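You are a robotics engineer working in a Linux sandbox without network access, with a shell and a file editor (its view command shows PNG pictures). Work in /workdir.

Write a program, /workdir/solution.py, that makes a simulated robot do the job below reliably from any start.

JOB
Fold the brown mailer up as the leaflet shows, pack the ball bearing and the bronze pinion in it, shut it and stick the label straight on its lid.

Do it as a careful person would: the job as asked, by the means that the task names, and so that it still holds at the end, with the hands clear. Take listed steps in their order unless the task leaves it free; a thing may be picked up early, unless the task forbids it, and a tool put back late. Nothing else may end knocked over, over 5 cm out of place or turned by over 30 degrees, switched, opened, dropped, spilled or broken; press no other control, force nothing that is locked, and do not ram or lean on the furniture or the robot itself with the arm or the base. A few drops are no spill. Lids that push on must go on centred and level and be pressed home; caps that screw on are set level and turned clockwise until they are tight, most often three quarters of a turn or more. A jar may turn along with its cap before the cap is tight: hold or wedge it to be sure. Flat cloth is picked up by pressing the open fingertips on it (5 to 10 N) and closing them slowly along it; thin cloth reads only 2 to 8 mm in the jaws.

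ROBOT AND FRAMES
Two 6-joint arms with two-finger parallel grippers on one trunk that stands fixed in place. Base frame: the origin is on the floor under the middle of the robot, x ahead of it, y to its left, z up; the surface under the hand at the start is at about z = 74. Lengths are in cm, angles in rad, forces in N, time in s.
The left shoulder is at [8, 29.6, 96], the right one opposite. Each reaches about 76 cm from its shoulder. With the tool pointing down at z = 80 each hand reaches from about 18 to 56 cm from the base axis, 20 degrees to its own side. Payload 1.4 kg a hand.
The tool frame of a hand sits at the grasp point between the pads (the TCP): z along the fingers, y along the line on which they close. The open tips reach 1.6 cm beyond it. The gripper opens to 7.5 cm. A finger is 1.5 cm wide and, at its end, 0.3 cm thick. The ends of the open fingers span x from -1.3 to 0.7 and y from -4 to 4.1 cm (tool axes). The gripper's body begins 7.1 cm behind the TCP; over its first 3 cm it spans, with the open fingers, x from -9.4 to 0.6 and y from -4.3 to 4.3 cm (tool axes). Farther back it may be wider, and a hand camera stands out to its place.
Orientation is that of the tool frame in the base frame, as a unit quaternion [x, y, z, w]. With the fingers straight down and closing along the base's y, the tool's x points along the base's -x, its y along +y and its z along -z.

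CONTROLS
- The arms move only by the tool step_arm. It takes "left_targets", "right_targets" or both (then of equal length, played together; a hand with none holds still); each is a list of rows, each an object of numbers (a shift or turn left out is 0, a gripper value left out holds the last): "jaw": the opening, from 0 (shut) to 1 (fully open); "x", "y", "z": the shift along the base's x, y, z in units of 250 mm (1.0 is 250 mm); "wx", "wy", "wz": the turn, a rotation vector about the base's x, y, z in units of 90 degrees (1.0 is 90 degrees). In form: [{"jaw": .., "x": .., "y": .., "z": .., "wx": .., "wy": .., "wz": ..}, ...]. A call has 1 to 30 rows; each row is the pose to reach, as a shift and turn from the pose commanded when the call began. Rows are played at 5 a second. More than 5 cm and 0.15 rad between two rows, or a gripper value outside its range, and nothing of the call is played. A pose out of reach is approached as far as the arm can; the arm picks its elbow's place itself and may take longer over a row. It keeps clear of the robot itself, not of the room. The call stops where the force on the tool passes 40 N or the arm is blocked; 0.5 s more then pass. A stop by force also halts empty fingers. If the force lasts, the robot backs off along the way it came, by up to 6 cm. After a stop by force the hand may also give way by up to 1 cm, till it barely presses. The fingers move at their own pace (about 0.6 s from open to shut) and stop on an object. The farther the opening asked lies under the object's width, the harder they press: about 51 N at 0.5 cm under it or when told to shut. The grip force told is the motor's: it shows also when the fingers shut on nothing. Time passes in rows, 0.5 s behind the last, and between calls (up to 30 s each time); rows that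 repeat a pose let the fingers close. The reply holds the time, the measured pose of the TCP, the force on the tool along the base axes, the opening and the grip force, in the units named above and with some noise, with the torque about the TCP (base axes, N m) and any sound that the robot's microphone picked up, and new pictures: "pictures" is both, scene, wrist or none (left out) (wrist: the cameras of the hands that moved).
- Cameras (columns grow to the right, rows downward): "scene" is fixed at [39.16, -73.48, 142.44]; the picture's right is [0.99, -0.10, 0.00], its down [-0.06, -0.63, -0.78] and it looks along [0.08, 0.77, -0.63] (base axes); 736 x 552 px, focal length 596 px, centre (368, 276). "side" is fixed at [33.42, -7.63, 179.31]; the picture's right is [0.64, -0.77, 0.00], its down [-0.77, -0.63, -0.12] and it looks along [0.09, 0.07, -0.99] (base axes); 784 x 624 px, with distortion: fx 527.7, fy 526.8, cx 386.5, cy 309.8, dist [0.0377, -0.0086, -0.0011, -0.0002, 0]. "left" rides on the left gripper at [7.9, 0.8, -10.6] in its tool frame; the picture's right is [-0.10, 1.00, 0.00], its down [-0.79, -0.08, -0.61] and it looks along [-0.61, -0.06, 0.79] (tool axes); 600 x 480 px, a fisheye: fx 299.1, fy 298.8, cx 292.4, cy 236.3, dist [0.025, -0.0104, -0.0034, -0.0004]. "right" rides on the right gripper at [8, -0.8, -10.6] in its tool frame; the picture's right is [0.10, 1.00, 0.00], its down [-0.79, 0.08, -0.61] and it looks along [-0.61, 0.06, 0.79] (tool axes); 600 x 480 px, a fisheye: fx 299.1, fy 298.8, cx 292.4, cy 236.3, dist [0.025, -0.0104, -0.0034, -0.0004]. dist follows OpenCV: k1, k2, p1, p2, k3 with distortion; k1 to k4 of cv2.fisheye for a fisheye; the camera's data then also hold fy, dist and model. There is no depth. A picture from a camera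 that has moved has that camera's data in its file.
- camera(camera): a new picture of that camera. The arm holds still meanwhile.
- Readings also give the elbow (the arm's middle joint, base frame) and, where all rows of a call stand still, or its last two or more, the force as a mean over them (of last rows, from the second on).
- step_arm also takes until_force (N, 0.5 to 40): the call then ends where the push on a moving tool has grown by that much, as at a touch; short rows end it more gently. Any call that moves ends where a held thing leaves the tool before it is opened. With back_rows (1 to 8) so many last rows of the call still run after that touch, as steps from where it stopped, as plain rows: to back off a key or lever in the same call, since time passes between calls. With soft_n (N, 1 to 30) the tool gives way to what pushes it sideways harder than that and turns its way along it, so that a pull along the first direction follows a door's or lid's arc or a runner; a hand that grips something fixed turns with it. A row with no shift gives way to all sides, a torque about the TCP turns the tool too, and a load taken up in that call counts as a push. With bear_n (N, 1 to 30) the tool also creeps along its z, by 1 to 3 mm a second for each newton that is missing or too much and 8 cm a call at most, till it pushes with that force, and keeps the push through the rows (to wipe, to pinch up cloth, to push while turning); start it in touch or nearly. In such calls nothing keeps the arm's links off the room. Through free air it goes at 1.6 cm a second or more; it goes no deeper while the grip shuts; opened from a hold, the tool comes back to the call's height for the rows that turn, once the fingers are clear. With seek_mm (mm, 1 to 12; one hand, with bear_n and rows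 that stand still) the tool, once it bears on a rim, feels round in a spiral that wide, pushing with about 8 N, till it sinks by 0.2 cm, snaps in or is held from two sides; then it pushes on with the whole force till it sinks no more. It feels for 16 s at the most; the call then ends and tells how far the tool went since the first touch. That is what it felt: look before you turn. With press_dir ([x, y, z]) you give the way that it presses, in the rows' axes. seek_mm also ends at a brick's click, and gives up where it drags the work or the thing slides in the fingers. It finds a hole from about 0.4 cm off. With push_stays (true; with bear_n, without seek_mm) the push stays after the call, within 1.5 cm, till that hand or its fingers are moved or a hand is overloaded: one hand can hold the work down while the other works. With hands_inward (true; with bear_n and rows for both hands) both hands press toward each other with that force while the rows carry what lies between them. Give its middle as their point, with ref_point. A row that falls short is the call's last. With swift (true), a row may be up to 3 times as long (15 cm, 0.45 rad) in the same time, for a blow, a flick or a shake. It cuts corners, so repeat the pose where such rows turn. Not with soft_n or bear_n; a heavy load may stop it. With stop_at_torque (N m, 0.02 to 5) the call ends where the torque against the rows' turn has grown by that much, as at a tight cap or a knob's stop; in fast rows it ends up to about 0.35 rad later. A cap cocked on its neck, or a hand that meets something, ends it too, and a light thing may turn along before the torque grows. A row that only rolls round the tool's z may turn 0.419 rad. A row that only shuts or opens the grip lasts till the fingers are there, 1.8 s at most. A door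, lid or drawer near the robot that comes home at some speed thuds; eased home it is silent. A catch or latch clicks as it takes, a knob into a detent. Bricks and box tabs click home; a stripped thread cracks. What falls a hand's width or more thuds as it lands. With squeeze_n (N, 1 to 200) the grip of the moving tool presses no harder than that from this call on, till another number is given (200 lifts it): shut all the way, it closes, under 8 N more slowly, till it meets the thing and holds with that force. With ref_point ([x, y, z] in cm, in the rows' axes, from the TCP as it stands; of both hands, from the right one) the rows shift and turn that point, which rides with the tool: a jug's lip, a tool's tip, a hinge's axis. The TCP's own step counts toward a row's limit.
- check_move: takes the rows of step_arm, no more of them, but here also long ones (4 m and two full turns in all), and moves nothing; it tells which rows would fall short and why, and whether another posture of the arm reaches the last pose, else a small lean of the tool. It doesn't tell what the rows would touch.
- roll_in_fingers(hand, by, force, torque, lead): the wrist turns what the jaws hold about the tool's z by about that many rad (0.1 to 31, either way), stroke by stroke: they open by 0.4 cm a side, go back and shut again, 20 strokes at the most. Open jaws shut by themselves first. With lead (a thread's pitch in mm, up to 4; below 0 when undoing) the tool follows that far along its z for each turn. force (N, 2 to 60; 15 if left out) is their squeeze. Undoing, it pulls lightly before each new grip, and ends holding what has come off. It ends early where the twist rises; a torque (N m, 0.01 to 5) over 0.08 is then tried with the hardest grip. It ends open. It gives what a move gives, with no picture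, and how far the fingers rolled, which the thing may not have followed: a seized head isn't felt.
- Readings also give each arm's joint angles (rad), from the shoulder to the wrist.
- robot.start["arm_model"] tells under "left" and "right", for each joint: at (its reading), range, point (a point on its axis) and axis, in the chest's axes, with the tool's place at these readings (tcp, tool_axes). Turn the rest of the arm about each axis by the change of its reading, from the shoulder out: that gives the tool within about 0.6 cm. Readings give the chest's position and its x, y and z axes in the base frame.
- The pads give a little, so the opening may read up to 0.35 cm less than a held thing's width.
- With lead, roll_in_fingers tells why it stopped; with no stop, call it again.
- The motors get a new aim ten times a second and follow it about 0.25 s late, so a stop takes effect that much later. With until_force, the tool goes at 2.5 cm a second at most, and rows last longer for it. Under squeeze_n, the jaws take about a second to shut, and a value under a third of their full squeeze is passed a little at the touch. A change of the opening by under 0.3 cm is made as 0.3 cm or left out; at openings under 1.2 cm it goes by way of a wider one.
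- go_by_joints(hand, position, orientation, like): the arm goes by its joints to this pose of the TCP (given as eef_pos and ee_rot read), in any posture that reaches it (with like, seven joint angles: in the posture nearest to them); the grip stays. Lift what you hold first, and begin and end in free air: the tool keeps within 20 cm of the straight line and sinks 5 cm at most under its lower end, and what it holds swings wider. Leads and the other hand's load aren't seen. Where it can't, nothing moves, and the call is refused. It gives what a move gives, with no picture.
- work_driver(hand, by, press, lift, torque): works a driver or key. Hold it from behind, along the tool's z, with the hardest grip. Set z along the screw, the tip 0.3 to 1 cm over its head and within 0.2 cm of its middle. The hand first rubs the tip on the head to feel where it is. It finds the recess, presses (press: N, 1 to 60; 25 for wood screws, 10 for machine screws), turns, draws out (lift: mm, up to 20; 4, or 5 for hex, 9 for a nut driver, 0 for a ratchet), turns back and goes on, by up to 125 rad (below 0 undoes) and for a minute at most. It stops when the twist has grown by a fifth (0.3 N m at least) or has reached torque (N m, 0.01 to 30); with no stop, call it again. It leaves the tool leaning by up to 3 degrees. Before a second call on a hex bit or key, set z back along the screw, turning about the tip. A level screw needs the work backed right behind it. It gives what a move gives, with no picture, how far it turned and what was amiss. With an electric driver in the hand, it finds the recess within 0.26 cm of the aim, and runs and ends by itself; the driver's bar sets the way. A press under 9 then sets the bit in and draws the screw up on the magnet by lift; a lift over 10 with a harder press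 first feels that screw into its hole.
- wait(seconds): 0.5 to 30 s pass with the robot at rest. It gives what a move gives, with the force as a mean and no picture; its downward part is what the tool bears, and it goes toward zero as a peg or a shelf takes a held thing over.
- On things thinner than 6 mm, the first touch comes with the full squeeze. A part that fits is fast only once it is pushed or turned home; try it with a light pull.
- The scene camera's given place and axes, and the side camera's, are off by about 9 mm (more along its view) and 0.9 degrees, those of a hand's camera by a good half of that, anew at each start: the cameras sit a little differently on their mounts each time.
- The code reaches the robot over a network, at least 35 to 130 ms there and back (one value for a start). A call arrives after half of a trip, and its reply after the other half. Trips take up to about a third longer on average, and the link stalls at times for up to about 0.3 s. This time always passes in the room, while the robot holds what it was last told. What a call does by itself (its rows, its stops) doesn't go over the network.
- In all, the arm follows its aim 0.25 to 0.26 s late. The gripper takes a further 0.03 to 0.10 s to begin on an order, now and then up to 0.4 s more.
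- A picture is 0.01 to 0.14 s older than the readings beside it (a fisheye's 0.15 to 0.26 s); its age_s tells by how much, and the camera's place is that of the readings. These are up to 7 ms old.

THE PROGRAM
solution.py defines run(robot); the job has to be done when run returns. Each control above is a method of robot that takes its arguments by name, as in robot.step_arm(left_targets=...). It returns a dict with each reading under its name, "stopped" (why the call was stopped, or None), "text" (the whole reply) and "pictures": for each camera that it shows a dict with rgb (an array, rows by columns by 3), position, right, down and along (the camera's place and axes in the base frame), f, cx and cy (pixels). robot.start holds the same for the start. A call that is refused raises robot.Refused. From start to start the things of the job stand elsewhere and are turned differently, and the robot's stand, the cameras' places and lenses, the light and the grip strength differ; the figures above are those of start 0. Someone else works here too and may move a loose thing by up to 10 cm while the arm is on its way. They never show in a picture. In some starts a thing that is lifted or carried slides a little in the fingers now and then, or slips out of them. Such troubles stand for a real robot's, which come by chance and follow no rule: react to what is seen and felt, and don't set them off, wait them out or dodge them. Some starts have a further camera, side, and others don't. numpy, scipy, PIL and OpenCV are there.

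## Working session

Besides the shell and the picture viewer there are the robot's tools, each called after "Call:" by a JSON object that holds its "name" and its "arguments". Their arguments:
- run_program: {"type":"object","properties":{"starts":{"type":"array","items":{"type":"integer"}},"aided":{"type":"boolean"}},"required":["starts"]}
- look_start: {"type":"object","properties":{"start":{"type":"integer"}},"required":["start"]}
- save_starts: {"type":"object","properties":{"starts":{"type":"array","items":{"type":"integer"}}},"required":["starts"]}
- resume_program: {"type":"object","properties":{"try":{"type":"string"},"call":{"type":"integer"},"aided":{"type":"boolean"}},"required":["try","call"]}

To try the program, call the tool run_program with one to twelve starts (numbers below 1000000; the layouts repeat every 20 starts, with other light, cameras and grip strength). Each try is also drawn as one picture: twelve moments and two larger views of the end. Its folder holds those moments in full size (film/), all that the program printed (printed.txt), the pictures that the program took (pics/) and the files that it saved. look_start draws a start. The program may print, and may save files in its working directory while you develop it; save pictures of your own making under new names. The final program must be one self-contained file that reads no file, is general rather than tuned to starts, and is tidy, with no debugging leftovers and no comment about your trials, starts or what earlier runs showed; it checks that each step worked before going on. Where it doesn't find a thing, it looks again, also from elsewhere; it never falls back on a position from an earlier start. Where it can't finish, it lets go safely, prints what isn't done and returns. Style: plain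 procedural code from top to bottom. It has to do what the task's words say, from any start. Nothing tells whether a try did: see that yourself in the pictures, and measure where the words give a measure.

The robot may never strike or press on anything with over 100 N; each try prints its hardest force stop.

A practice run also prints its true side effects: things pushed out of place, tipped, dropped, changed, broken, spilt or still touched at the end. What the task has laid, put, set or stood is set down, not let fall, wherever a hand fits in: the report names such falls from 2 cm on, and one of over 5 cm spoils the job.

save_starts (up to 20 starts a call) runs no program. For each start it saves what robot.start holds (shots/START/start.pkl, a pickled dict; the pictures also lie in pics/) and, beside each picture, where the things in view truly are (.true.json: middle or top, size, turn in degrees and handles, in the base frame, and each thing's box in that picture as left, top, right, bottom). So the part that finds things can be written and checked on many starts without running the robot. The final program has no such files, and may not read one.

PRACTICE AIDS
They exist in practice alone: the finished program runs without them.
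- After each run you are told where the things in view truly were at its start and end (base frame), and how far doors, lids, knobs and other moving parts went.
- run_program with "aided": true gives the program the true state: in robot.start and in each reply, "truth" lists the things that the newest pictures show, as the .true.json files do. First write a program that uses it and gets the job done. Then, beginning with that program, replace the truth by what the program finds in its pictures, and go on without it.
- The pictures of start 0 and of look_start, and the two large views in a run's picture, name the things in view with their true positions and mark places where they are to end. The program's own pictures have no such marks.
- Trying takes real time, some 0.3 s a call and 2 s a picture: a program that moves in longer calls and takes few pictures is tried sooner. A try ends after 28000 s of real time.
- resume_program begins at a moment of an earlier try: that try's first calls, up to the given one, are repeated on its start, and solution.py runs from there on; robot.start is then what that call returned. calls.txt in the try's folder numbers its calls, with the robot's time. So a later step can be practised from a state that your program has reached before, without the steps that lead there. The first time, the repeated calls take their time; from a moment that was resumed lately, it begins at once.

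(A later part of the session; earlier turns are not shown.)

```bash
cd /workdir && wc -l my/*.py
```

```text
   17 my/body.py
   13 my/body_pinch.py
   54 my/dry.py
   38 my/geo.py
   36 my/kin.py
   42 my/lib0.py
   89 my/lib1.py
  116 my/lib2.py
  166 my/lib3.py
  166 my/lib4.py
    9 my/mk.py
   28 my/mont.py
   74 my/srch.py
  183 my/st.py
   37 my/st_025.py
   15 my/t1.py
   12 my/t10.py
    7 my/t11.py
   10 my/t12.py
   23 my/t13.py
   10 my/t14.py
   31 my/t15.py
    6 my/t16.py
   15 my/t17.py
    9 my/t18.py
   17 my/t2.py
   34 my/t3.py
   25 my/t4.py
   27 my/t5.py
   19 my/t6.py
   15 my/t7.py
   12 my/t8.py
   11 my/t9.py
   44 my/tmpl.py
   84 my/vis.py
 1494 total
```

```bash
cd /workdir && cat my/lib4.py
```

```text
import re, numpy as np, cv2, json, time, pickle
from scipy.spatial.transform import Rotation as Rot
np.set_printoptions(precision=2, suppress=True, linewidth=200)
DOWN = np.diag([-1.0, 1.0, -1.0]); J=[0,1,3,4,5,6]; HANDS=('left','right')
S = {'shown':{},'T':{},'model':{}}; ARM={}
TIP=np.array([0.1,0,1.6])
FRICTION=np.radians([.25,.75,.57,.48,.42,.36]); PLAY=np.radians([.3,0,0,0,0,0.]); CAL2=dict(left=[0,1.85,-1.95,2.05,1.7,-.75],right=[-.35,1.2,-1.25,2.1,1.35,.75])
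def rot(a, t):
    K = np.array([[0,-a[2],a[1]],[a[2],0,-a[0]],[-a[1],a[0],0]])
    return np.eye(3)+np.sin(t)*K+(1-np.cos(t))*K@K
def rz(d): return rot((0,0,1),np.radians(d))
def ry(d): return rot((0,1,0),np.radians(d))
def rx(d): return rot((1,0,0),np.radians(d))
def logm(R): return Rot.from_matrix(R).as_rotvec()
def ori(az, tilt, roll=0): return rz(az)@ry(-tilt)@DOWN@rz(roll)
def fk(a,q):
    R=np.eye(3); t=np.zeros(3); P=[];X=[]
    for i in range(6):
        P.append(R@a['pt'][i]+t); X.append(R@a['ax'][i])
        Ri=rot(a['ax'][i],q[i]-a['at'][i]); t=t+R@(a['pt'][i]-Ri@a['pt'][i]); R=R@Ri
    return R@a['tcp']+t, R@a['R'], np.array(P), np.array(X)
def ik(a,p,R,q,it=25):
    for _ in range(it):
        pp,RR,P,X=fk(a,q)
        e=np.r_[p-pp,20*logm(R@RR.T)]
        if np.linalg.norm(e)<5e-3: break
        Jm=np.vstack([np.cross(X,pp-P).T,20*X.T])
        d=np.linalg.solve(Jm.T@Jm+.3*np.eye(6),Jm.T@e); d*=min(1,.4/np.abs(d).max())
        q=np.clip(q+d,a['rng'][:,0]+.06,a['rng'][:,1]-.06)
    return q,np.linalg.norm(e)
KP=np.array([80,80,80,10,10,10.])
def give(a,q,F):
    p,R,P,X=fk(a,q); return (np.cross(X,p+R@a['tip']-P)@F[:3]+X@F[3:])/100/KP
def readq(h,r=None): return np.array((r or S['last'])[h+'_joint angles'])[J]
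class Count:
    def __init__(s,r): s.r=r; s.start=r.start
    def __getattr__(s,n):
        def f(**k): S['calls']+=1; return getattr(s.r,n)(**k)
        return f
def stages(robot,cal,todo):
    if RESUME:
        st=pickle.loads(RESUME); ARM.update(st['ARM']); S.update(st['S']); S.update(robot=Count(robot),last=robot.start,log=[],track=[])
        if S.get('dry'): robot.put({h:ARM[h]['cmd'] for h in HANDS},{h:ARM[h].get('jaw',1) for h in HANDS})
    else: init(robot,cal); S['stage']=0
    marks={}
    try:
        for i,f in enumerate(todo):
            if i<S['stage']: continue
            print('==',i,f[0].__name__,*f[1:2],'@',S['calls']); f[0](*f[1:]); S['stage']=i+1
            marks[i+1]=(S['calls'],pickle.dumps(dict(ARM=ARM,S={k:S[k] for k in('box','true','calls','n','stage','ang','shown','T','model')})))
    finally:
        if not S.get('dry'): pickle.dump(marks,open('marks.pkl','wb')); dump()
def init(robot,cal=None):
    S['robot'] = Count(robot); S['calls']=0; st=S['last'] = robot.start; S['n']=0; S['ang'] = {}; S['log']=[]; S['track']=[]
    for h in HANDS:
        m=st['arm_model'][h]; c=np.array(st['chest position']); ax=np.array(m['axis'])[J]
        a=ARM[h]=dict(at=np.array(m['at'])[J],rng=np.array(m['range'])[J],pt=np.array(m['point'])[J]+c,ax=ax/np.linalg.norm(ax,axis=1)[:,None],tcp=np.array(m['tcp'])+c,R=Rot.from_matrix(np.array(m['tool_axes']).T).as_matrix())
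        a['off']=np.radians(cal[h]) if cal else np.zeros(6); a['tip']=TIP; sync(h)
    see(st, True)
def sync(h):
    a=ARM[h]; a['cmd']=readq(h); a['aim']=a['cmd']+a['off']; a['way']=np.zeros(6); a['F']=np.zeros(6)
SHORT={'front wall':'F','back wall':'B','left front ear':'lfe','right front ear':'rfe','left back ear':'lbe','right back ear':'rbe','left outer wall':'lo','left wall top':'lt','left inner wall':'li','right outer wall':'ro','right wall top':'rt','right inner wall':'ri','lid':'LID','left lid wing':'lw','right lid wing':'rw','tuck flap':'tuck'}
def see(r, setbox=False):
    T = {t['name']: t for t in r.get('truth', [])}
    S['T'].update(T)
    if not T: return
    s=''
    if 'brown mailer' in T:
        m=T['brown mailer']; S['true']=(np.array(m['centre'][:2]+[74.0]), m['yaw']+90)
        if setbox: S['box']=S['true']
        s=f"{m['centre']} {m['yaw']+90:.0f} t{m['tilt']} "
    for n,t in T.items():
        if 'now' in t and n[13:] in SHORT:
            S['ang'][SHORT[n[13:]]]=t['now']
            if abs(t['now']-S['shown'].get(n,0))>S.get('tol',1.5): S['shown'][n]=t['now']; s+=f"{SHORT[n[13:]]}={t['now']:.0f} "
    if S.get('say',1): print('   TRUE',s)
def B(u,v,z): return S['box'][0]+rz(S['box'][1])@np.array([u,v,z],float)
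def BO(az,tilt,roll=0): return rz(S['box'][1])@ori(az,tilt,roll)
def tobox(p): return rz(-S['box'][1])@(p-S['box'][0])
def tipat(h,q):
    p,R,_,_=fk(ARM[h],q); return p+R@ARM[h]['tip'],R
def tipnow(h): return tipat(h,readq(h)+ARM[h]['off']-ARM[h]['way']*PLAY)
def go(left=None, right=None, step=3.0, turn=0.11, hold=0, quiet=False, **kw):
    """each hand: list of (tip point, R or None, jaw or None) way points, or one of them"""
    tg = {h: ([t] if isinstance(t,tuple) else t) for h, t in (('left', left), ('right', right)) if t is not None}
    K=max(len(t) for t in tg.values()); seq={h:[] for h in tg}
    cur={h:tipat(h,ARM[h]['aim'])+(ARM[h]['F'],) for h in tg}; qs={h:(ARM[h]['aim'],ARM[h]['way']) for h in tg}
    for k in range(K):
        n=1; nxt={}
        for h,t in tg.items():
            w=tuple(t[min(k,len(t)-1)])+(None,None,None); p=np.array(w[0],float); R=cur[h][1] if w[1] is None else w[1]
            F=np.zeros(6) if w[3] is None else np.r_[w[3],0,0,0.][:6]; nxt[h]=(p,R,w[2],F); n=max(n,int(np.ceil(np.linalg.norm((F-cur[h][2])[:3])/5)))
            n=max(n,int(np.ceil(np.linalg.norm(p-cur[h][0])/step-1e-2)),int(np.ceil(np.linalg.norm(logm(R@cur[h][1].T))/turn)))
        for h in tg:
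            a=ARM[h]; (p0,R0,F0),(p,R,j,F)=cur[h],nxt[h]; w=logm(R@R0.T)
            for i in range(1,n+1):
                Ri=Rot.from_rotvec(w*i/n).as_matrix()@R0
                q,e=ik(a,p0+(p-p0)*i/n-Ri@a['tip'],Ri,qs[h][0])
                if e>.2 and i==n: print('!! IK',h,tobox(p),round(e,1),np.degrees(q).round())
                way=np.clip(qs[h][1]+(q-qs[h][0])/np.radians(.4),-1,1); qs[h]=(q,way)
                ji=j if j is None or not S.get('ramp') or a.get('jaw') is None else a['jaw']+(j-a['jaw'])*i/n
                seq[h].append((q,way,q-a['off']+way*(FRICTION+PLAY)+give(a,q,F0+(F-F0)*i/n),ji))
            cur[h]=(p,R,F)
            if j is not None: a['jaw']=j
    for h in tg: seq[h]+=[seq[h][-1]]*hold
    if 'hook' in S: S['hook'](seq)
    N=len(next(iter(seq.values()))); pics=kw.pop('pictures',None); b=0; odd=[]
    while b<N:
        rows={h:[] for h in tg}; prev={h:ARM[h]['cmd'] for h in tg}; idx=[]; P0={h:fk(ARM[h],prev[h]) for h in tg}
        for i in range(b,N):
            n=1
            for h in tg:
                p0,R0,_,_=fk(ARM[h],prev[h]); p,R,_,_=fk(ARM[h],seq[h][i][2])
                n=max(n,int(np.ceil(np.linalg.norm(p-p0)/4.3)),int(np.ceil(np.linalg.norm(logm(R@R0.T))/.135)))
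            if len(idx)+n>30: break
            idx+=[i]*n
            for h in tg:
                q,way,c,j=seq[h][i]
                for k in range(n):
                    p,R,_,_=fk(ARM[h],prev[h]+(c-prev[h])*(k+1)/n)
                    row=dict(zip(('x','y','z','wx','wy','wz'),map(float,np.r_[(p-P0[h][0])/25,logm(R@P0[h][1].T)/(np.pi/2)])))
                    if j is not None: row['jaw']=float(j)
                    rows[h].append(row)
                prev[h]=c
        arg={h+'_targets':rows[h] for h in tg}
        if pics and idx[-1]==N-1: arg['pictures']=pics
        r=S['robot'].step_arm(**arg,**kw); S['last']=r; S['n']+=1
        odd+=[f'{k}: {v}'[:150] for k,v in r.items() if isinstance(v,str) and k not in('text','stopped')]
        short=r['stopped'] or any('reach' in k or 'short' in str(v) for k,v in r.items() if k!='text' and isinstance(v,str))
        if short:
            for h in tg: sync(h)
            if 'left the tool' not in str(short): break
            b=idx[min(len(idx),int(re.search(r'row (\d+)',short).group(1)))-1]; short=None
        else:
            b=idx[-1]+1
            for h in tg: a=ARM[h]; a['aim'],a['way'],a['cmd'],_=seq[h][b-1]; a['F']=cur[h][2]
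    if short and S.get('strict',1) and not kw.get('until_force'): print(odd); raise SystemExit
    if odd and quiet: print(S['calls'],*odd)
    for h in tg:
        p,R=tipnow(h)
        if (quiet is not True and quiet!=1 and quiet!=h) or short: print(S['calls'],h[0],tobox(cur[h][0]).round(1),'got',tobox(p).round(1),'F',r[h+'_force'],*([r[h+'_ft_torque']] if S.get('torque') else []),*([r[h+'_width']] if r[h+'_width'] else []),*odd)
    if r['pictures']: see(r); keep(r)
    return r
def keep(r):
    S['log'].append({**{k:v for k,v in r.items() if k!='text'},'way':{h:ARM[h]['way'] for h in HANDS}})
def snap(*cams):
    for c in cams:
        r=S['robot'].camera(camera=c); S['n']+=1; see(r); keep({**S['last'],**r})
    return r
def dump():
    pickle.dump(dict(start=S['robot'].start,log=S['log'],track=S['track']),open('log.pkl','wb'))
MIR=np.diag([1.,-1,1])
def cs(t): return np.cos(np.radians(t)),np.sin(np.radians(t))
def W(k,p,R,jaw=0,side=0,F=(0,0,0),M=(0,0,0)):
    """way point in the box frame, written for the left hand and mirrored for k=-1; side picks the fingertip that goes to p"""
    p,F,M=(np.array(x,float) for x in(p,F,M)); d=R[:,1]*side*3.75*jaw; p=p-d; M=M+np.cross(d,F)
    if k<0: p,F,M,R=MIR@p,MIR@F,-MIR@M,MIR@R@MIR
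    Z=rz(S['box'][1]); return (S['box'][0]+Z@p,Z@R,jaw,np.r_[Z@F,Z@M])
def G(k,own=None,other=None,**kw):
    kw.setdefault('quiet',1)
    return go(**{('left' if k>0 else 'right'):own,('right' if k>0 else 'left'):other},**kw)
def FR(t,phi=0): return ori(0,90-t,90)@ry(-phi)
def rebox(): 
    if not S.get('dry'): S['box']=S['true']
def hold(k,u,v,n=25,R=ori(-90,38,-90)): return [W(k,(u,v,2.5),R),W(k,(u,v,.3),R),W(k,(u,v,.1),R,F=(0,0,-n))]
def unhold(k,u,v,z=3,R=ori(-90,38,-90)): return [W(k,(u,v,.3),R),W(k,(u,v,z),R)]
```

```bash
cd /workdir && cat my/st.py
```

```text
def drag(x,y,yaw,n=9,mu=.55):
    R=ori(-75,20,-75)
    def both(z,F=(0,0,0)): return dict(own=W(1,(0,9,z),R,F=F),other=W(-1,(0,9,z),R,F=F))
    G(1,**both(5)); G(1,**both(.3)); a=both(0,(0,0,-n)); G(1,**a,hold=1)
    S['box']=(np.array([x,y,74.]),yaw); b=both(0); path={}
    for h in a:
        d=b[h][0]-a[h][0]; F=d/np.linalg.norm(d)*mu*n+[0,0,-n]; path[h]=[(a[h][0],None,0,F),(b[h][0],b[h][1],0,F)]
    G(1,**path,step=.6,hold=1); G(1,**both(0)); G(1,**both(5),pictures='scene'); rebox()
def front():
    v=4.5; R=FR(60)
    G(1,W(1,(-12.6,v,6),R,1,-1),hold(-1,9.5,1.5)[0])
    G(1,[W(1,(-12.6,v,-1.5),R,1,-1),W(1,(-11.2,v,-1.5),R,1,-1)],hold(-1,9.5,1.5,25)[1:])
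    def big(t,k=1):
        c,s=cs(t); f=k*np.interp(t,[0,8],[1.5,2]); return W(1,np.array([5.9-17.7*c,v,17.7*s])+R[:,2]*2,R,1,-1,(f*s+1.3*c,0,f*c-1.3*s))
    G(1,[big(t) for t in np.arange(0,56,5)],hold=1,pictures='scene')
    G(1,[big(t,.3) for t in np.arange(50,-1,-5)]+[W(1,(-11.4,v,-1.5),R,1,-1)],hold=1)
    G(1,None,unhold(-1,9.5,1.5,4)+[W(-1,(1.3,1.5,4),ori(-90,38,-90))]+hold(-1,1.3,1.5,27),pictures='scene'); rebox()
    def arc(t,k=1):
        c,s=cs(t); R=FR(np.interp(t,[60,120],[60,80]),np.interp(t,[20,55],[0,28]))
        f=k*np.interp(t,[0,10,60,120,180],[3,5,5.5,4.5,4.5]); rad=k*np.interp(t,[0,40,90,130,180],[2,0,0,2,0])
        p=np.array([-5.9-6.1*c,v,6.1*s])+FR(60)[:,2]*np.interp(t,[0,60],[1.8,1.3]) if t<60 else (-5.9-4.8*c-.3*s,v,4.8*s+.15-.3*c)
        return W(1,p,R,1,-1,(f*s+rad*c,0,f*c-rad*s))
    G(1,[W(1,(-12.6,v,-1.5),R,1,-1),W(1,(-11.2,v,-1.5),R,1,-1)]+[arc(x) for x in np.arange(0,181,5)])
    G(1,arc(180,3.5),hold=3,pictures='scene')
    G(1,[arc(t,0) for t in np.arange(170,69,-10)]+[W(1,(-9,v,9),FR(85,25),0)],pictures='scene'); rebox()
def mix(t,T,V): return np.array([np.interp(t,T,x) for x in np.array(V,float).T])
def back():
    H=ori(-25,25,-25)
    def at(t,k=1,r1=None,slide=0):
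        c,s=cs(t); n=np.array([-s,0,c]); R=ori(*mix(t,[13,45,75,100,112,148,160],[(-66,56,-75),(-76,54,-75),(-88,44,-72),(-105,34,-72),(-118,32,-78),(-125,22,-80),(-120,15,-80)]))
        r,v,d,o=mix(t,[75,95,120],[(19.3,7.7,2.2,.8),(18.5,5,0,.5),(15,2,0,.4)])
        if r1: r,v,d,o=r1,np.interp(r1,[5,15],[-2,2]),0,.4
        return W(1,np.array([5.9+r*c,v,r*s+.15])+R[:,2]*d-n*o,R,0,0,(n-slide*np.array([c,0,s]))*k*np.interp(t,[10,30,130,160],[10,22,28,45])/r)
    def off(w,d): return (w[0]+rz(S['box'][1])@d,w[1],w[2])
    G(1,[W(1,(-2,14,14),ori(-40,30,20)),off(at(13),(0,4,5))],unhold(-1,1.3,1.5,10)+[W(-1,(1,19,9),H)])
    G(1,off(at(13),(0,4,-1.4)),hold(-1,1,19,25,H)); G(1,off(at(13),(0,0,-1.4)))
    G(1,[at(t) for t in range(15,121,5)])
    G(1,[at(122,1,r,.6) for r in np.arange(14.5,4.4,-1)],hold=1)
    G(1,[at(t,1,4.5) for t in range(125,163,3)])
    G(1,at(164,2.5,4.5),hold=2,pictures='scene')
    G(1,[at(t,.3,4.5) for t in range(155,119,-5)]+[at(t,0,r) for t,r in((115,8),(110,12),(100,16),(90,18))]+[at(t,0) for t in(80,75)]+[W(1,(11,12,20),ori(-80,35,-70))],pictures='scene')
PIN=FR(87,38)
def grip(k,z=3,jaw=0,n=0): return W(k,(-6.1,4,z),PIN,jaw,0,(0,0,-n))
def pinch(k):
    G(k,[W(k,(-4,14,13),ori(-10,20,50),.6),grip(k,9,.6)])
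    G(k,grip(k,3,.6)); S['ramp']=0; G(k,grip(k),hold=4); S['ramp']=1; G(k,grip(k,3,0,12),quiet=0)
def unpinch(k):
    G(k,grip(k)); G(k,grip(k,3,.5),hold=3); G(k,[W(k,(-6.1,7.5,8.5),PIN,.5),W(k,(-4,16,14),PIN,.5)],pictures='scene'); rebox()
def leaveflap(): G(-1,unhold(-1,1,19,8,ori(-25,25,-25)))
def backear(k):
    def at(a,f=1,z=1.6):
        c,s=cs(a); R=ori(*mix(a,[-30,0,30,55,80,105,135,163],[(-110,35,-85),(-88,42,-70),(-70,50,-60),(-55,50,-55),(-40,50,-45),(-25,50,-30),(-25,50,-30),(-12,48,-25)]))
        return W(k,(6.05-4.4*s+.5*c,9+4.4*c+.5*s,z),R,0,0,np.array([-c,-s,0])*f*np.interp(a,[-30,30,160],[0,1.2,2]))
    R=ori(-105,30,-85)
    G(k,[W(k,(11,16,12),R),W(k,(11.5,13,1.6),R)]); G(k,[at(a) for a in range(-30,61,10)])
    G(k,[at(a) for a in range(70,166,10)]+[at(164)],hold=1,pictures='both',quiet=0)
    G(k,[at(a,0) for a in range(150,59,-15)]+[W(k,(1,14,9),ori(-40,35,-20))],pictures='scene')
def frontear(k):
    R=FR(88,35); z=3.2
    def at(u,v,f=(0,0,0)): return W(k,(u,v,z),R,max(0,u+7.0)/7.5,1,f)
    G(k,[W(k,(-10.5,10,9),R),at(-10.5,10)])
    G(k,[at(-9,11,(1,1,0)),at(-7,12,(1.5,0,0)),at(-5,12,(1.5,0,0)),at(-3.3,11.3,(1,-1,0)),at(-2.7,9.5,(0,-1.5,0)),at(-2.7,6,(-.5,-1.5,0))],step=.7,hold=1)
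    G(k,[at(-4.5,6),W(k,(-5.55,6,z),R,.19)],step=.5,hold=3,pictures='both',quiet=0)
    G(k,[at(-4.5,6),at(-2.7,6),at(-2.7,9),at(-2.7,11)],step=1,hold=1); G(k,W(k,(-2.7,11,9),R,.55,1),pictures='scene')
def test():
    R=ori(-115,38,-75)
    def at(t): c,s=cs(t); return W(1,(5.9+9*c+.4*s,5,9*s-.4*c),R,0,0,np.array([-s,0,c])*np.interp(t,[70,100],[0,1.3]))
    G(1,[W(1,(0,22,14),ori(-70,30,-30)),W(1,(17,20,14),R),W(1,(14,5,14),R),at(55)])
    for top in (80,95,115):
        G(1,[at(t) for t in range(60,top+1,5)],hold=1,pictures='scene'); G(1,[at(t) for t in range(top,59,-5)],hold=1,pictures='scene')
EAR=ori(0,32,0)
def ears(k):
    R=ori(0,40,0)
    G(k,[W(k,(0,10,10),R,.5),W(k,(3.6,9.2,4),R,.5)]); G(k,W(k,(3.6,9.2,4),R,0),hold=5,squeeze_n=12)
    G(k,[W(k,(2.6,9,3),R,0,0,(-.7,0,-1)),W(k,(1.8,9,1.8),R,0,0,(-1,0,-5))],step=.5,hold=1)
    G(k,W(k,(1.8,9,1.8),R,.3),hold=2); G(k,W(k,(.6,9,1.8),EAR,.3),pictures='scene')
    G(k,W(k,(.6,9,1.8),EAR,0),hold=5,squeeze_n=200,pictures='scene',quiet=0)
def wall(k,held,HR,u=-1.5):
    def R(lean): return rx(-lean)@ori(0,25,0)
    def rise(t,f=1):
        c,s=cs(t); lean=45; r,d,o=mix(t,[45,75],[(12.7,2,.9),(11,0,.45)]); n=np.array([0,-s,c])
        return W(k,np.array([u,9.33+r*c,.14+r*s])+R(lean)[:,2]*d-n*o,R(lean),0,0,n*f*np.interp(t,[0,90],[8,19])/r)
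    def roll(t):
        c,s=cs(t); h=np.array([u,9.33-.67*cs(t/2)[1],6.25+.67*cs(t/2)[0]]); n=np.array([0,-c,-s]); r=4.5
        p=h+r*np.array([0,-s,c])-.25*n; lean=np.interp(t,[0,60,110,155],[45,30,22,0]); w=(np.interp(t,[70,100],[10.6,9.5])-p[1])/cs(lean)[0]
        F=mix(t,[0,30,60,90,120,150,180],[(0,-3,0),(0,-3,-1.7),(0,-2.2,-3.2),(0,-1.5,-4),(0,-2,-3.3),(0,-3,-2),(0,-3,0)])
        return W(k,p,R(lean),max(0,w)/7.5,-1,F)
    up=W(-k,np.add(held,(0,0,1.2)),rx(-6)@HR)
    G(k,[W(k,(u,24,12),R(30)),W(k,(u,25,1.2),R(45))],up); G(k,W(k,(u,20.3,1),R(45)),pictures='scene')
    G(k,[rise(t) for t in (12,15,20)],W(-k,np.add(held,(0,0,.2)),HR),pictures='scene')
    G(k,[rise(t) for t in range(25,91,5)],hold=1,pictures='scene',quiet=0)
    G(k,[roll(t) for t in range(0,91,6)],hold=1,pictures='scene',quiet=0)
    G(k,[roll(t) for t in range(95,156,5)],hold=1,pictures='scene',quiet=0)
WALL=ori(0,25,0)
def click(k,u=-1.5):
    G(k,W(k,(u,7.9,.5),WALL,.42,0,(0,0,-5)),hold=2,step=.5); S['ramp']=0
    G(k,W(k,(u,8.6,.5),WALL,0,0,(0,0,-1)),hold=4,pictures='scene',quiet=0,squeeze_n=200)
def press(k):
    rebox(); R=ori(0,50,0); d=R@np.array([.5,0,-8.3])
    def at(z,jaw,n): F=np.array([0,0,-n]); return W(k,(2.5,9,z),R,jaw,0,F,np.cross(d,F))
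    G(k,W(k,(-1.5,9,.8),WALL,.17),hold=2); G(k,[W(k,(0,9,2),ori(0,35,0),.17),at(2.1,.17,0),at(1.5,.17,3)],hold=1)
    for _ in range(3):
        G(k,at(1.5,0,3),hold=4,squeeze_n=20); G(k,at(1.3,0,15),hold=1)
        r=G(k,at(1.3,.2,15),hold=4,pictures='scene',quiet=0,squeeze_n=200); G(k,at(1.5,.2,3))
        if 'click' in r.get('heard','') or S.get('dry'): break
    G(k,at(2.3,.25,0),pictures='scene'); S['ramp']=1
HELD=(-1,9,2.5)
def take(k):
    rebox(); G(k,W(k,HELD,WALL,.25)); G(k,W(k,HELD,WALL,0),hold=4,quiet=0)
    G(k,None,W(-k,(.6,9,1.8),EAR,.3),hold=3); G(k,None,[W(-k,(-1,9,9),EAR,.3),W(-k,(-1.5,16,12),EAR,0)],pictures='scene'); rebox()
def leave():
    G(-1,W(-1,HELD,WALL,.25)); G(-1,W(-1,HELD,WALL,0),hold=4); up=np.add(HELD,(0,0,.7)); both(lambda k:W(k,up,WALL))
    S['box']=(np.array([41,3.5,74]),0); both(lambda k:[W(k,up,WALL),W(k,HELD,WALL,0,0,(0,0,-1))],step=1.5,hold=1); S['ramp']=0
    both(lambda k:W(k,HELD,WALL,.3),hold=2); S['ramp']=1; both(lambda k:[W(k,(-1,9,9),WALL,.3),W(k,(-6,20,15),WALL,1)],pictures='scene'); rebox()
def pack(name,u,v,tilt,dia,kg):
    c=np.array(S['T'][name]['centre']) if name in S['T'] else np.array([45.4 if kg<.2 else 55.4,35.2,76.]); R=ori(np.degrees(np.arctan2(c[1]-29.6,c[0]-8)),tilt); p=np.r_[c[:2],75.6]; F=(0,0,9.8*kg); S['ramp']=0
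    go(left=[W(1,(-3,20,10),R,1),(p+[0,0,9],R,1),(p+[0,0,3],R,1)],quiet=1); go(left=(p,R,1),step=1,hold=1,quiet=1); go(left=(p,R,0),hold=3,squeeze_n=200)
    R2=ori(0,tilt)
    go(left=[(p+[0,0,3],R,0,F),(B(u-1.5,20,9),R,0,F),W(1,(u-1.5,v+2,9),R2,0,0,F),W(1,(u-.5,v,7.5),R2,0,0,F)],pictures='both',quiet=1); rebox()
    G(1,[W(1,(u,v,1.5),R2,0,0,F),W(1,(u,v,.7),R2,0,0,(0,0,-2))],step=1,hold=1,quiet=0); j=(dia+.6)/7.5
    G(1,W(1,(u,v,.7),R2,j),hold=3); G(1,[W(1,(u-.3,v*.8,4),R2,j),W(1,(u-1.5,v*.8,9),R2,j)],step=2,pictures='both'); S['ramp']=1; rebox()
    print([(n,tobox(np.array(t['centre'])).round(1)) for n,t in S['T'].items() if n in('ball bearing','bronze pinion')])
def L(s,v,n=0,B=89): c,z=cs(B); return np.array([5.9+(6.06+s)*c-n*z,v,.14+(6.06+s)*z+n*c])
def both(path,**kw): return G(1,path(1),path(-1),**kw)
def wings(deep=2.6):
    s0=6.2
    def R(t): return ori(t-90,58+t/11)
    def at(k,t,r,jaw=0,m=0): c,s=cs(t); return W(k,L(s0,8.23+r*c,r*s),R(t),jaw,0,(0,0,0),(0,0,m))
    both(lambda k:[W(k,(0,20,17),ori(-45,40),.5),at(k,0,8,.5),at(k,0,2,.5)],pictures='scene'); S['ramp']=0
    both(lambda k:at(k,0,2),hold=4,quiet=0); S['ramp']=1; S['model']=dict(lw=45,rw=45)
    both(lambda k:[at(k,t,2,0,min(t,15)) for t in range(10,91,10)],hold=2,pictures='scene',quiet=0)
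    both(lambda k:[at(k,t,2) for t in range(80,39,-10)]+[at(k,40,2,.3)],hold=2)
    both(lambda k:[at(k,40,7,.3),at(k,0,7,0)],pictures='scene'); rebox()
    def sweep(k,t,f=1):
        c,s=cs(t); r=np.interp(t,[90,150],[3.4,deep]); n=r*s-.3*c
        return W(k,L(s0,8.23+r*c+.3*s,n),R(0),max(0,n+.8)/7.5,-1,np.array([-max(c,0),-s,0])*f*11/r*np.interp(t,[45,95],[0,1]))
    S['model']=dict(lw=90,rw=90)
    both(lambda k:[sweep(k,t) for t in range(0,91,10)],hold=1,pictures='scene',quiet=0); both(lambda k:[sweep(k,t) for t in range(100,141,10)],hold=1,pictures='scene',quiet=0)
    both(lambda k:[sweep(k,155,.5),W(k,L(s0,8.23-deep,.3),R(0),.07)],hold=4,pictures='both',quiet=0)
    both(lambda k:[sweep(k,t,0) for t in (150,130,110,90,70)],hold=1)
    both(lambda k:[W(k,L(s0,15,3),R(0),.55,-1),W(k,(2,20,18),ori(-45,40),0)],pictures='scene'); rebox()
def T2(al,th,r,v,n=.3):
    a=np.array([-cs(al)[0],0,cs(al)[1]]); c,s=cs(al-th); return np.array([5.9,v,6.2])+11.44*a+r*np.array([-c,0,s])+n*np.array([s,0,c])
def tuck(k=-1,top=90):
    def at(t,v=5,jaw=0,m=0,r=1.9): al=91+7*np.clip(t/40-1,0,1); return W(k,T2(al,t,r,v,0),FR(al-1-t,60),jaw,0,(0,0,0),(0,-m,0))
    G(k,[W(k,(2,20,20),FR(85,45),.5),at(0,12,.5),at(0,5,.5)]); S['ramp']=0; G(k,at(0),hold=4,quiet=0); S['ramp']=1; S['model']=dict(tuck=43,lw=90,rw=90)
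    G(k,[at(t,m=min(2*t,22)) for t in range(6,top+1,6)],hold=2,pictures='scene',quiet=0)
    G(k,[at(t) for t in range(top-8,40,-8)]+[at(42,5,.3)],hold=2); G(k,[at(42,12,.3),W(k,(3,11,23),FR(80,55),0)],pictures='scene'); rebox()
def fold(al,th,N=0,r=3.6):
    c,s=cs(al-th); R=FR(*mix(th-al,[-50,0,35,70],[(85,55),(75,45),(55,35),(40,30)]))
    return W(-1,T2(al,th,r,0,.25),R,0,0,-np.array([max(-1,min(s,0)),0,c])*N)
def more(top=128):
    S['model']=dict(tuck=100,lw=90,rw=90)
    for T in((15,35,45,55,65,75,85),(95,105,115,top)): G(1,None,[fold(91,t,np.interp(t,[38,78],[0,5.5])) for t in T],hold=1,pictures='scene',quiet=0)
    G(1,None,[fold(91,t,np.interp(t,[62,top],[0,5.5])) for t in range(top-10,45,-10)],hold=1,pictures='scene'); rebox()
def lid():
    def push(al,M=25,s=5):
        c,n=cs(al); return W(1,T2(al,0,s-11.44,2.5),FR(np.interp(al,[0,40],[88,98]),45),0,0,np.array([-n,0,-c])*M/s)
    def N(th): return np.interp(th,[62,128],[0,5.5])
    def hook(al,f=1,up=0):
        c,s=cs(al); return W(-1,T2(al,0,0,1.5,.1)+[1.7,0,up-1.1],FR(55,35),0,0,f*np.array([-.5,0,-.87])*2.2/(.5*s+.87*c))
    G(1,[W(1,(6,19,16),FR(95,45))],[hook(91,0,7),hook(91,0,2),hook(90,0)],hold=1)
    for A in (range(88,64,-4),range(62,37,-4)):
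        S['model']['LID']=90-A[-1]; G(1,None,[hook(a,np.interp(a,[80,90],[1,0])) for a in A],hold=1,pictures='scene',quiet=0)
    rebox(); G(1,[W(1,(5,4,14),FR(98,45)),push(55,0),push(40,0)]); G(1,push(38,18),hook(38,0,2.5),hold=1,pictures='scene',quiet=0)
    G(1,None,[W(-1,(-6,0,15),FR(60,35))]+[fold(38,t,N(t)) for t in(50,65,75,85)],hold=1,pictures='scene',quiet=0)
    P=((38,95),(37,102),(36,108),(34,113)); G(1,[push(a,20) for a,t in P],[fold(a,t,N(t)) for a,t in P],hold=1,pictures='scene',quiet=0)
    S['model']['LID']=80; A=(31,28,25,22,19)
    G(1,[push(a) for a in A],[fold(a,113,N(113)) for a in A],hold=1,pictures='scene',quiet=0)
    G(1,None,[fold(21,105),W(-1,(-8,1,9),FR(45,35)),W(-1,(-8,12,14),FR(70,30))],pictures='scene')
    G(1,[push(a,35) for a in(15,10,5,0)],hold=1,pictures='scene',quiet=0); G(1,W(1,(0,2,10),FR(85,35)),pictures='scene')
def home(k=1):
    R=FR(85,35); rebox()
    G(k,[W(k,(-4.3,2,11),R),W(k,(-4.3,2,6.3),R,0,0,(0,0,-3))],step=1,hold=1,pictures='scene',quiet=0)
    G(k,W(k,(-4.3,2,6.2),R,0,0,(0,0,-12)),hold=2,pictures='scene',quiet=0)
    G(k,[W(k,(-4.3,2,9),R),W(k,(-4,14,16),R)],pictures='scene')
def run(robot):
    S['ramp']=1
    stages(robot,CAL2,[(drag,37.2,3.5,0),(front,),(back,),(leaveflap,),(pinch,-1),(backear,1),(frontear,1),(swap,),(backear,-1),(frontear,-1),(ears,-1),(unpinch,1),(wall,1,(.6,9,1.8),EAR),(click,1),(press,1),(take,1),(wall,-1,HELD,WALL),(click,-1),(press,-1),
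     (leave,),(pack,'ball bearing',1.9,2.3,42,5.2,.13),(pack,'bronze pinion',-1.6,-2.3,23,5.5,.28),
     (wings,),(tuck,),(more,),(lid,),(home,)][:END])
END=99
def swap(): G(1,W(1,(-4,16,14),PIN,.6)); unpinch(-1); pinch(1)
```

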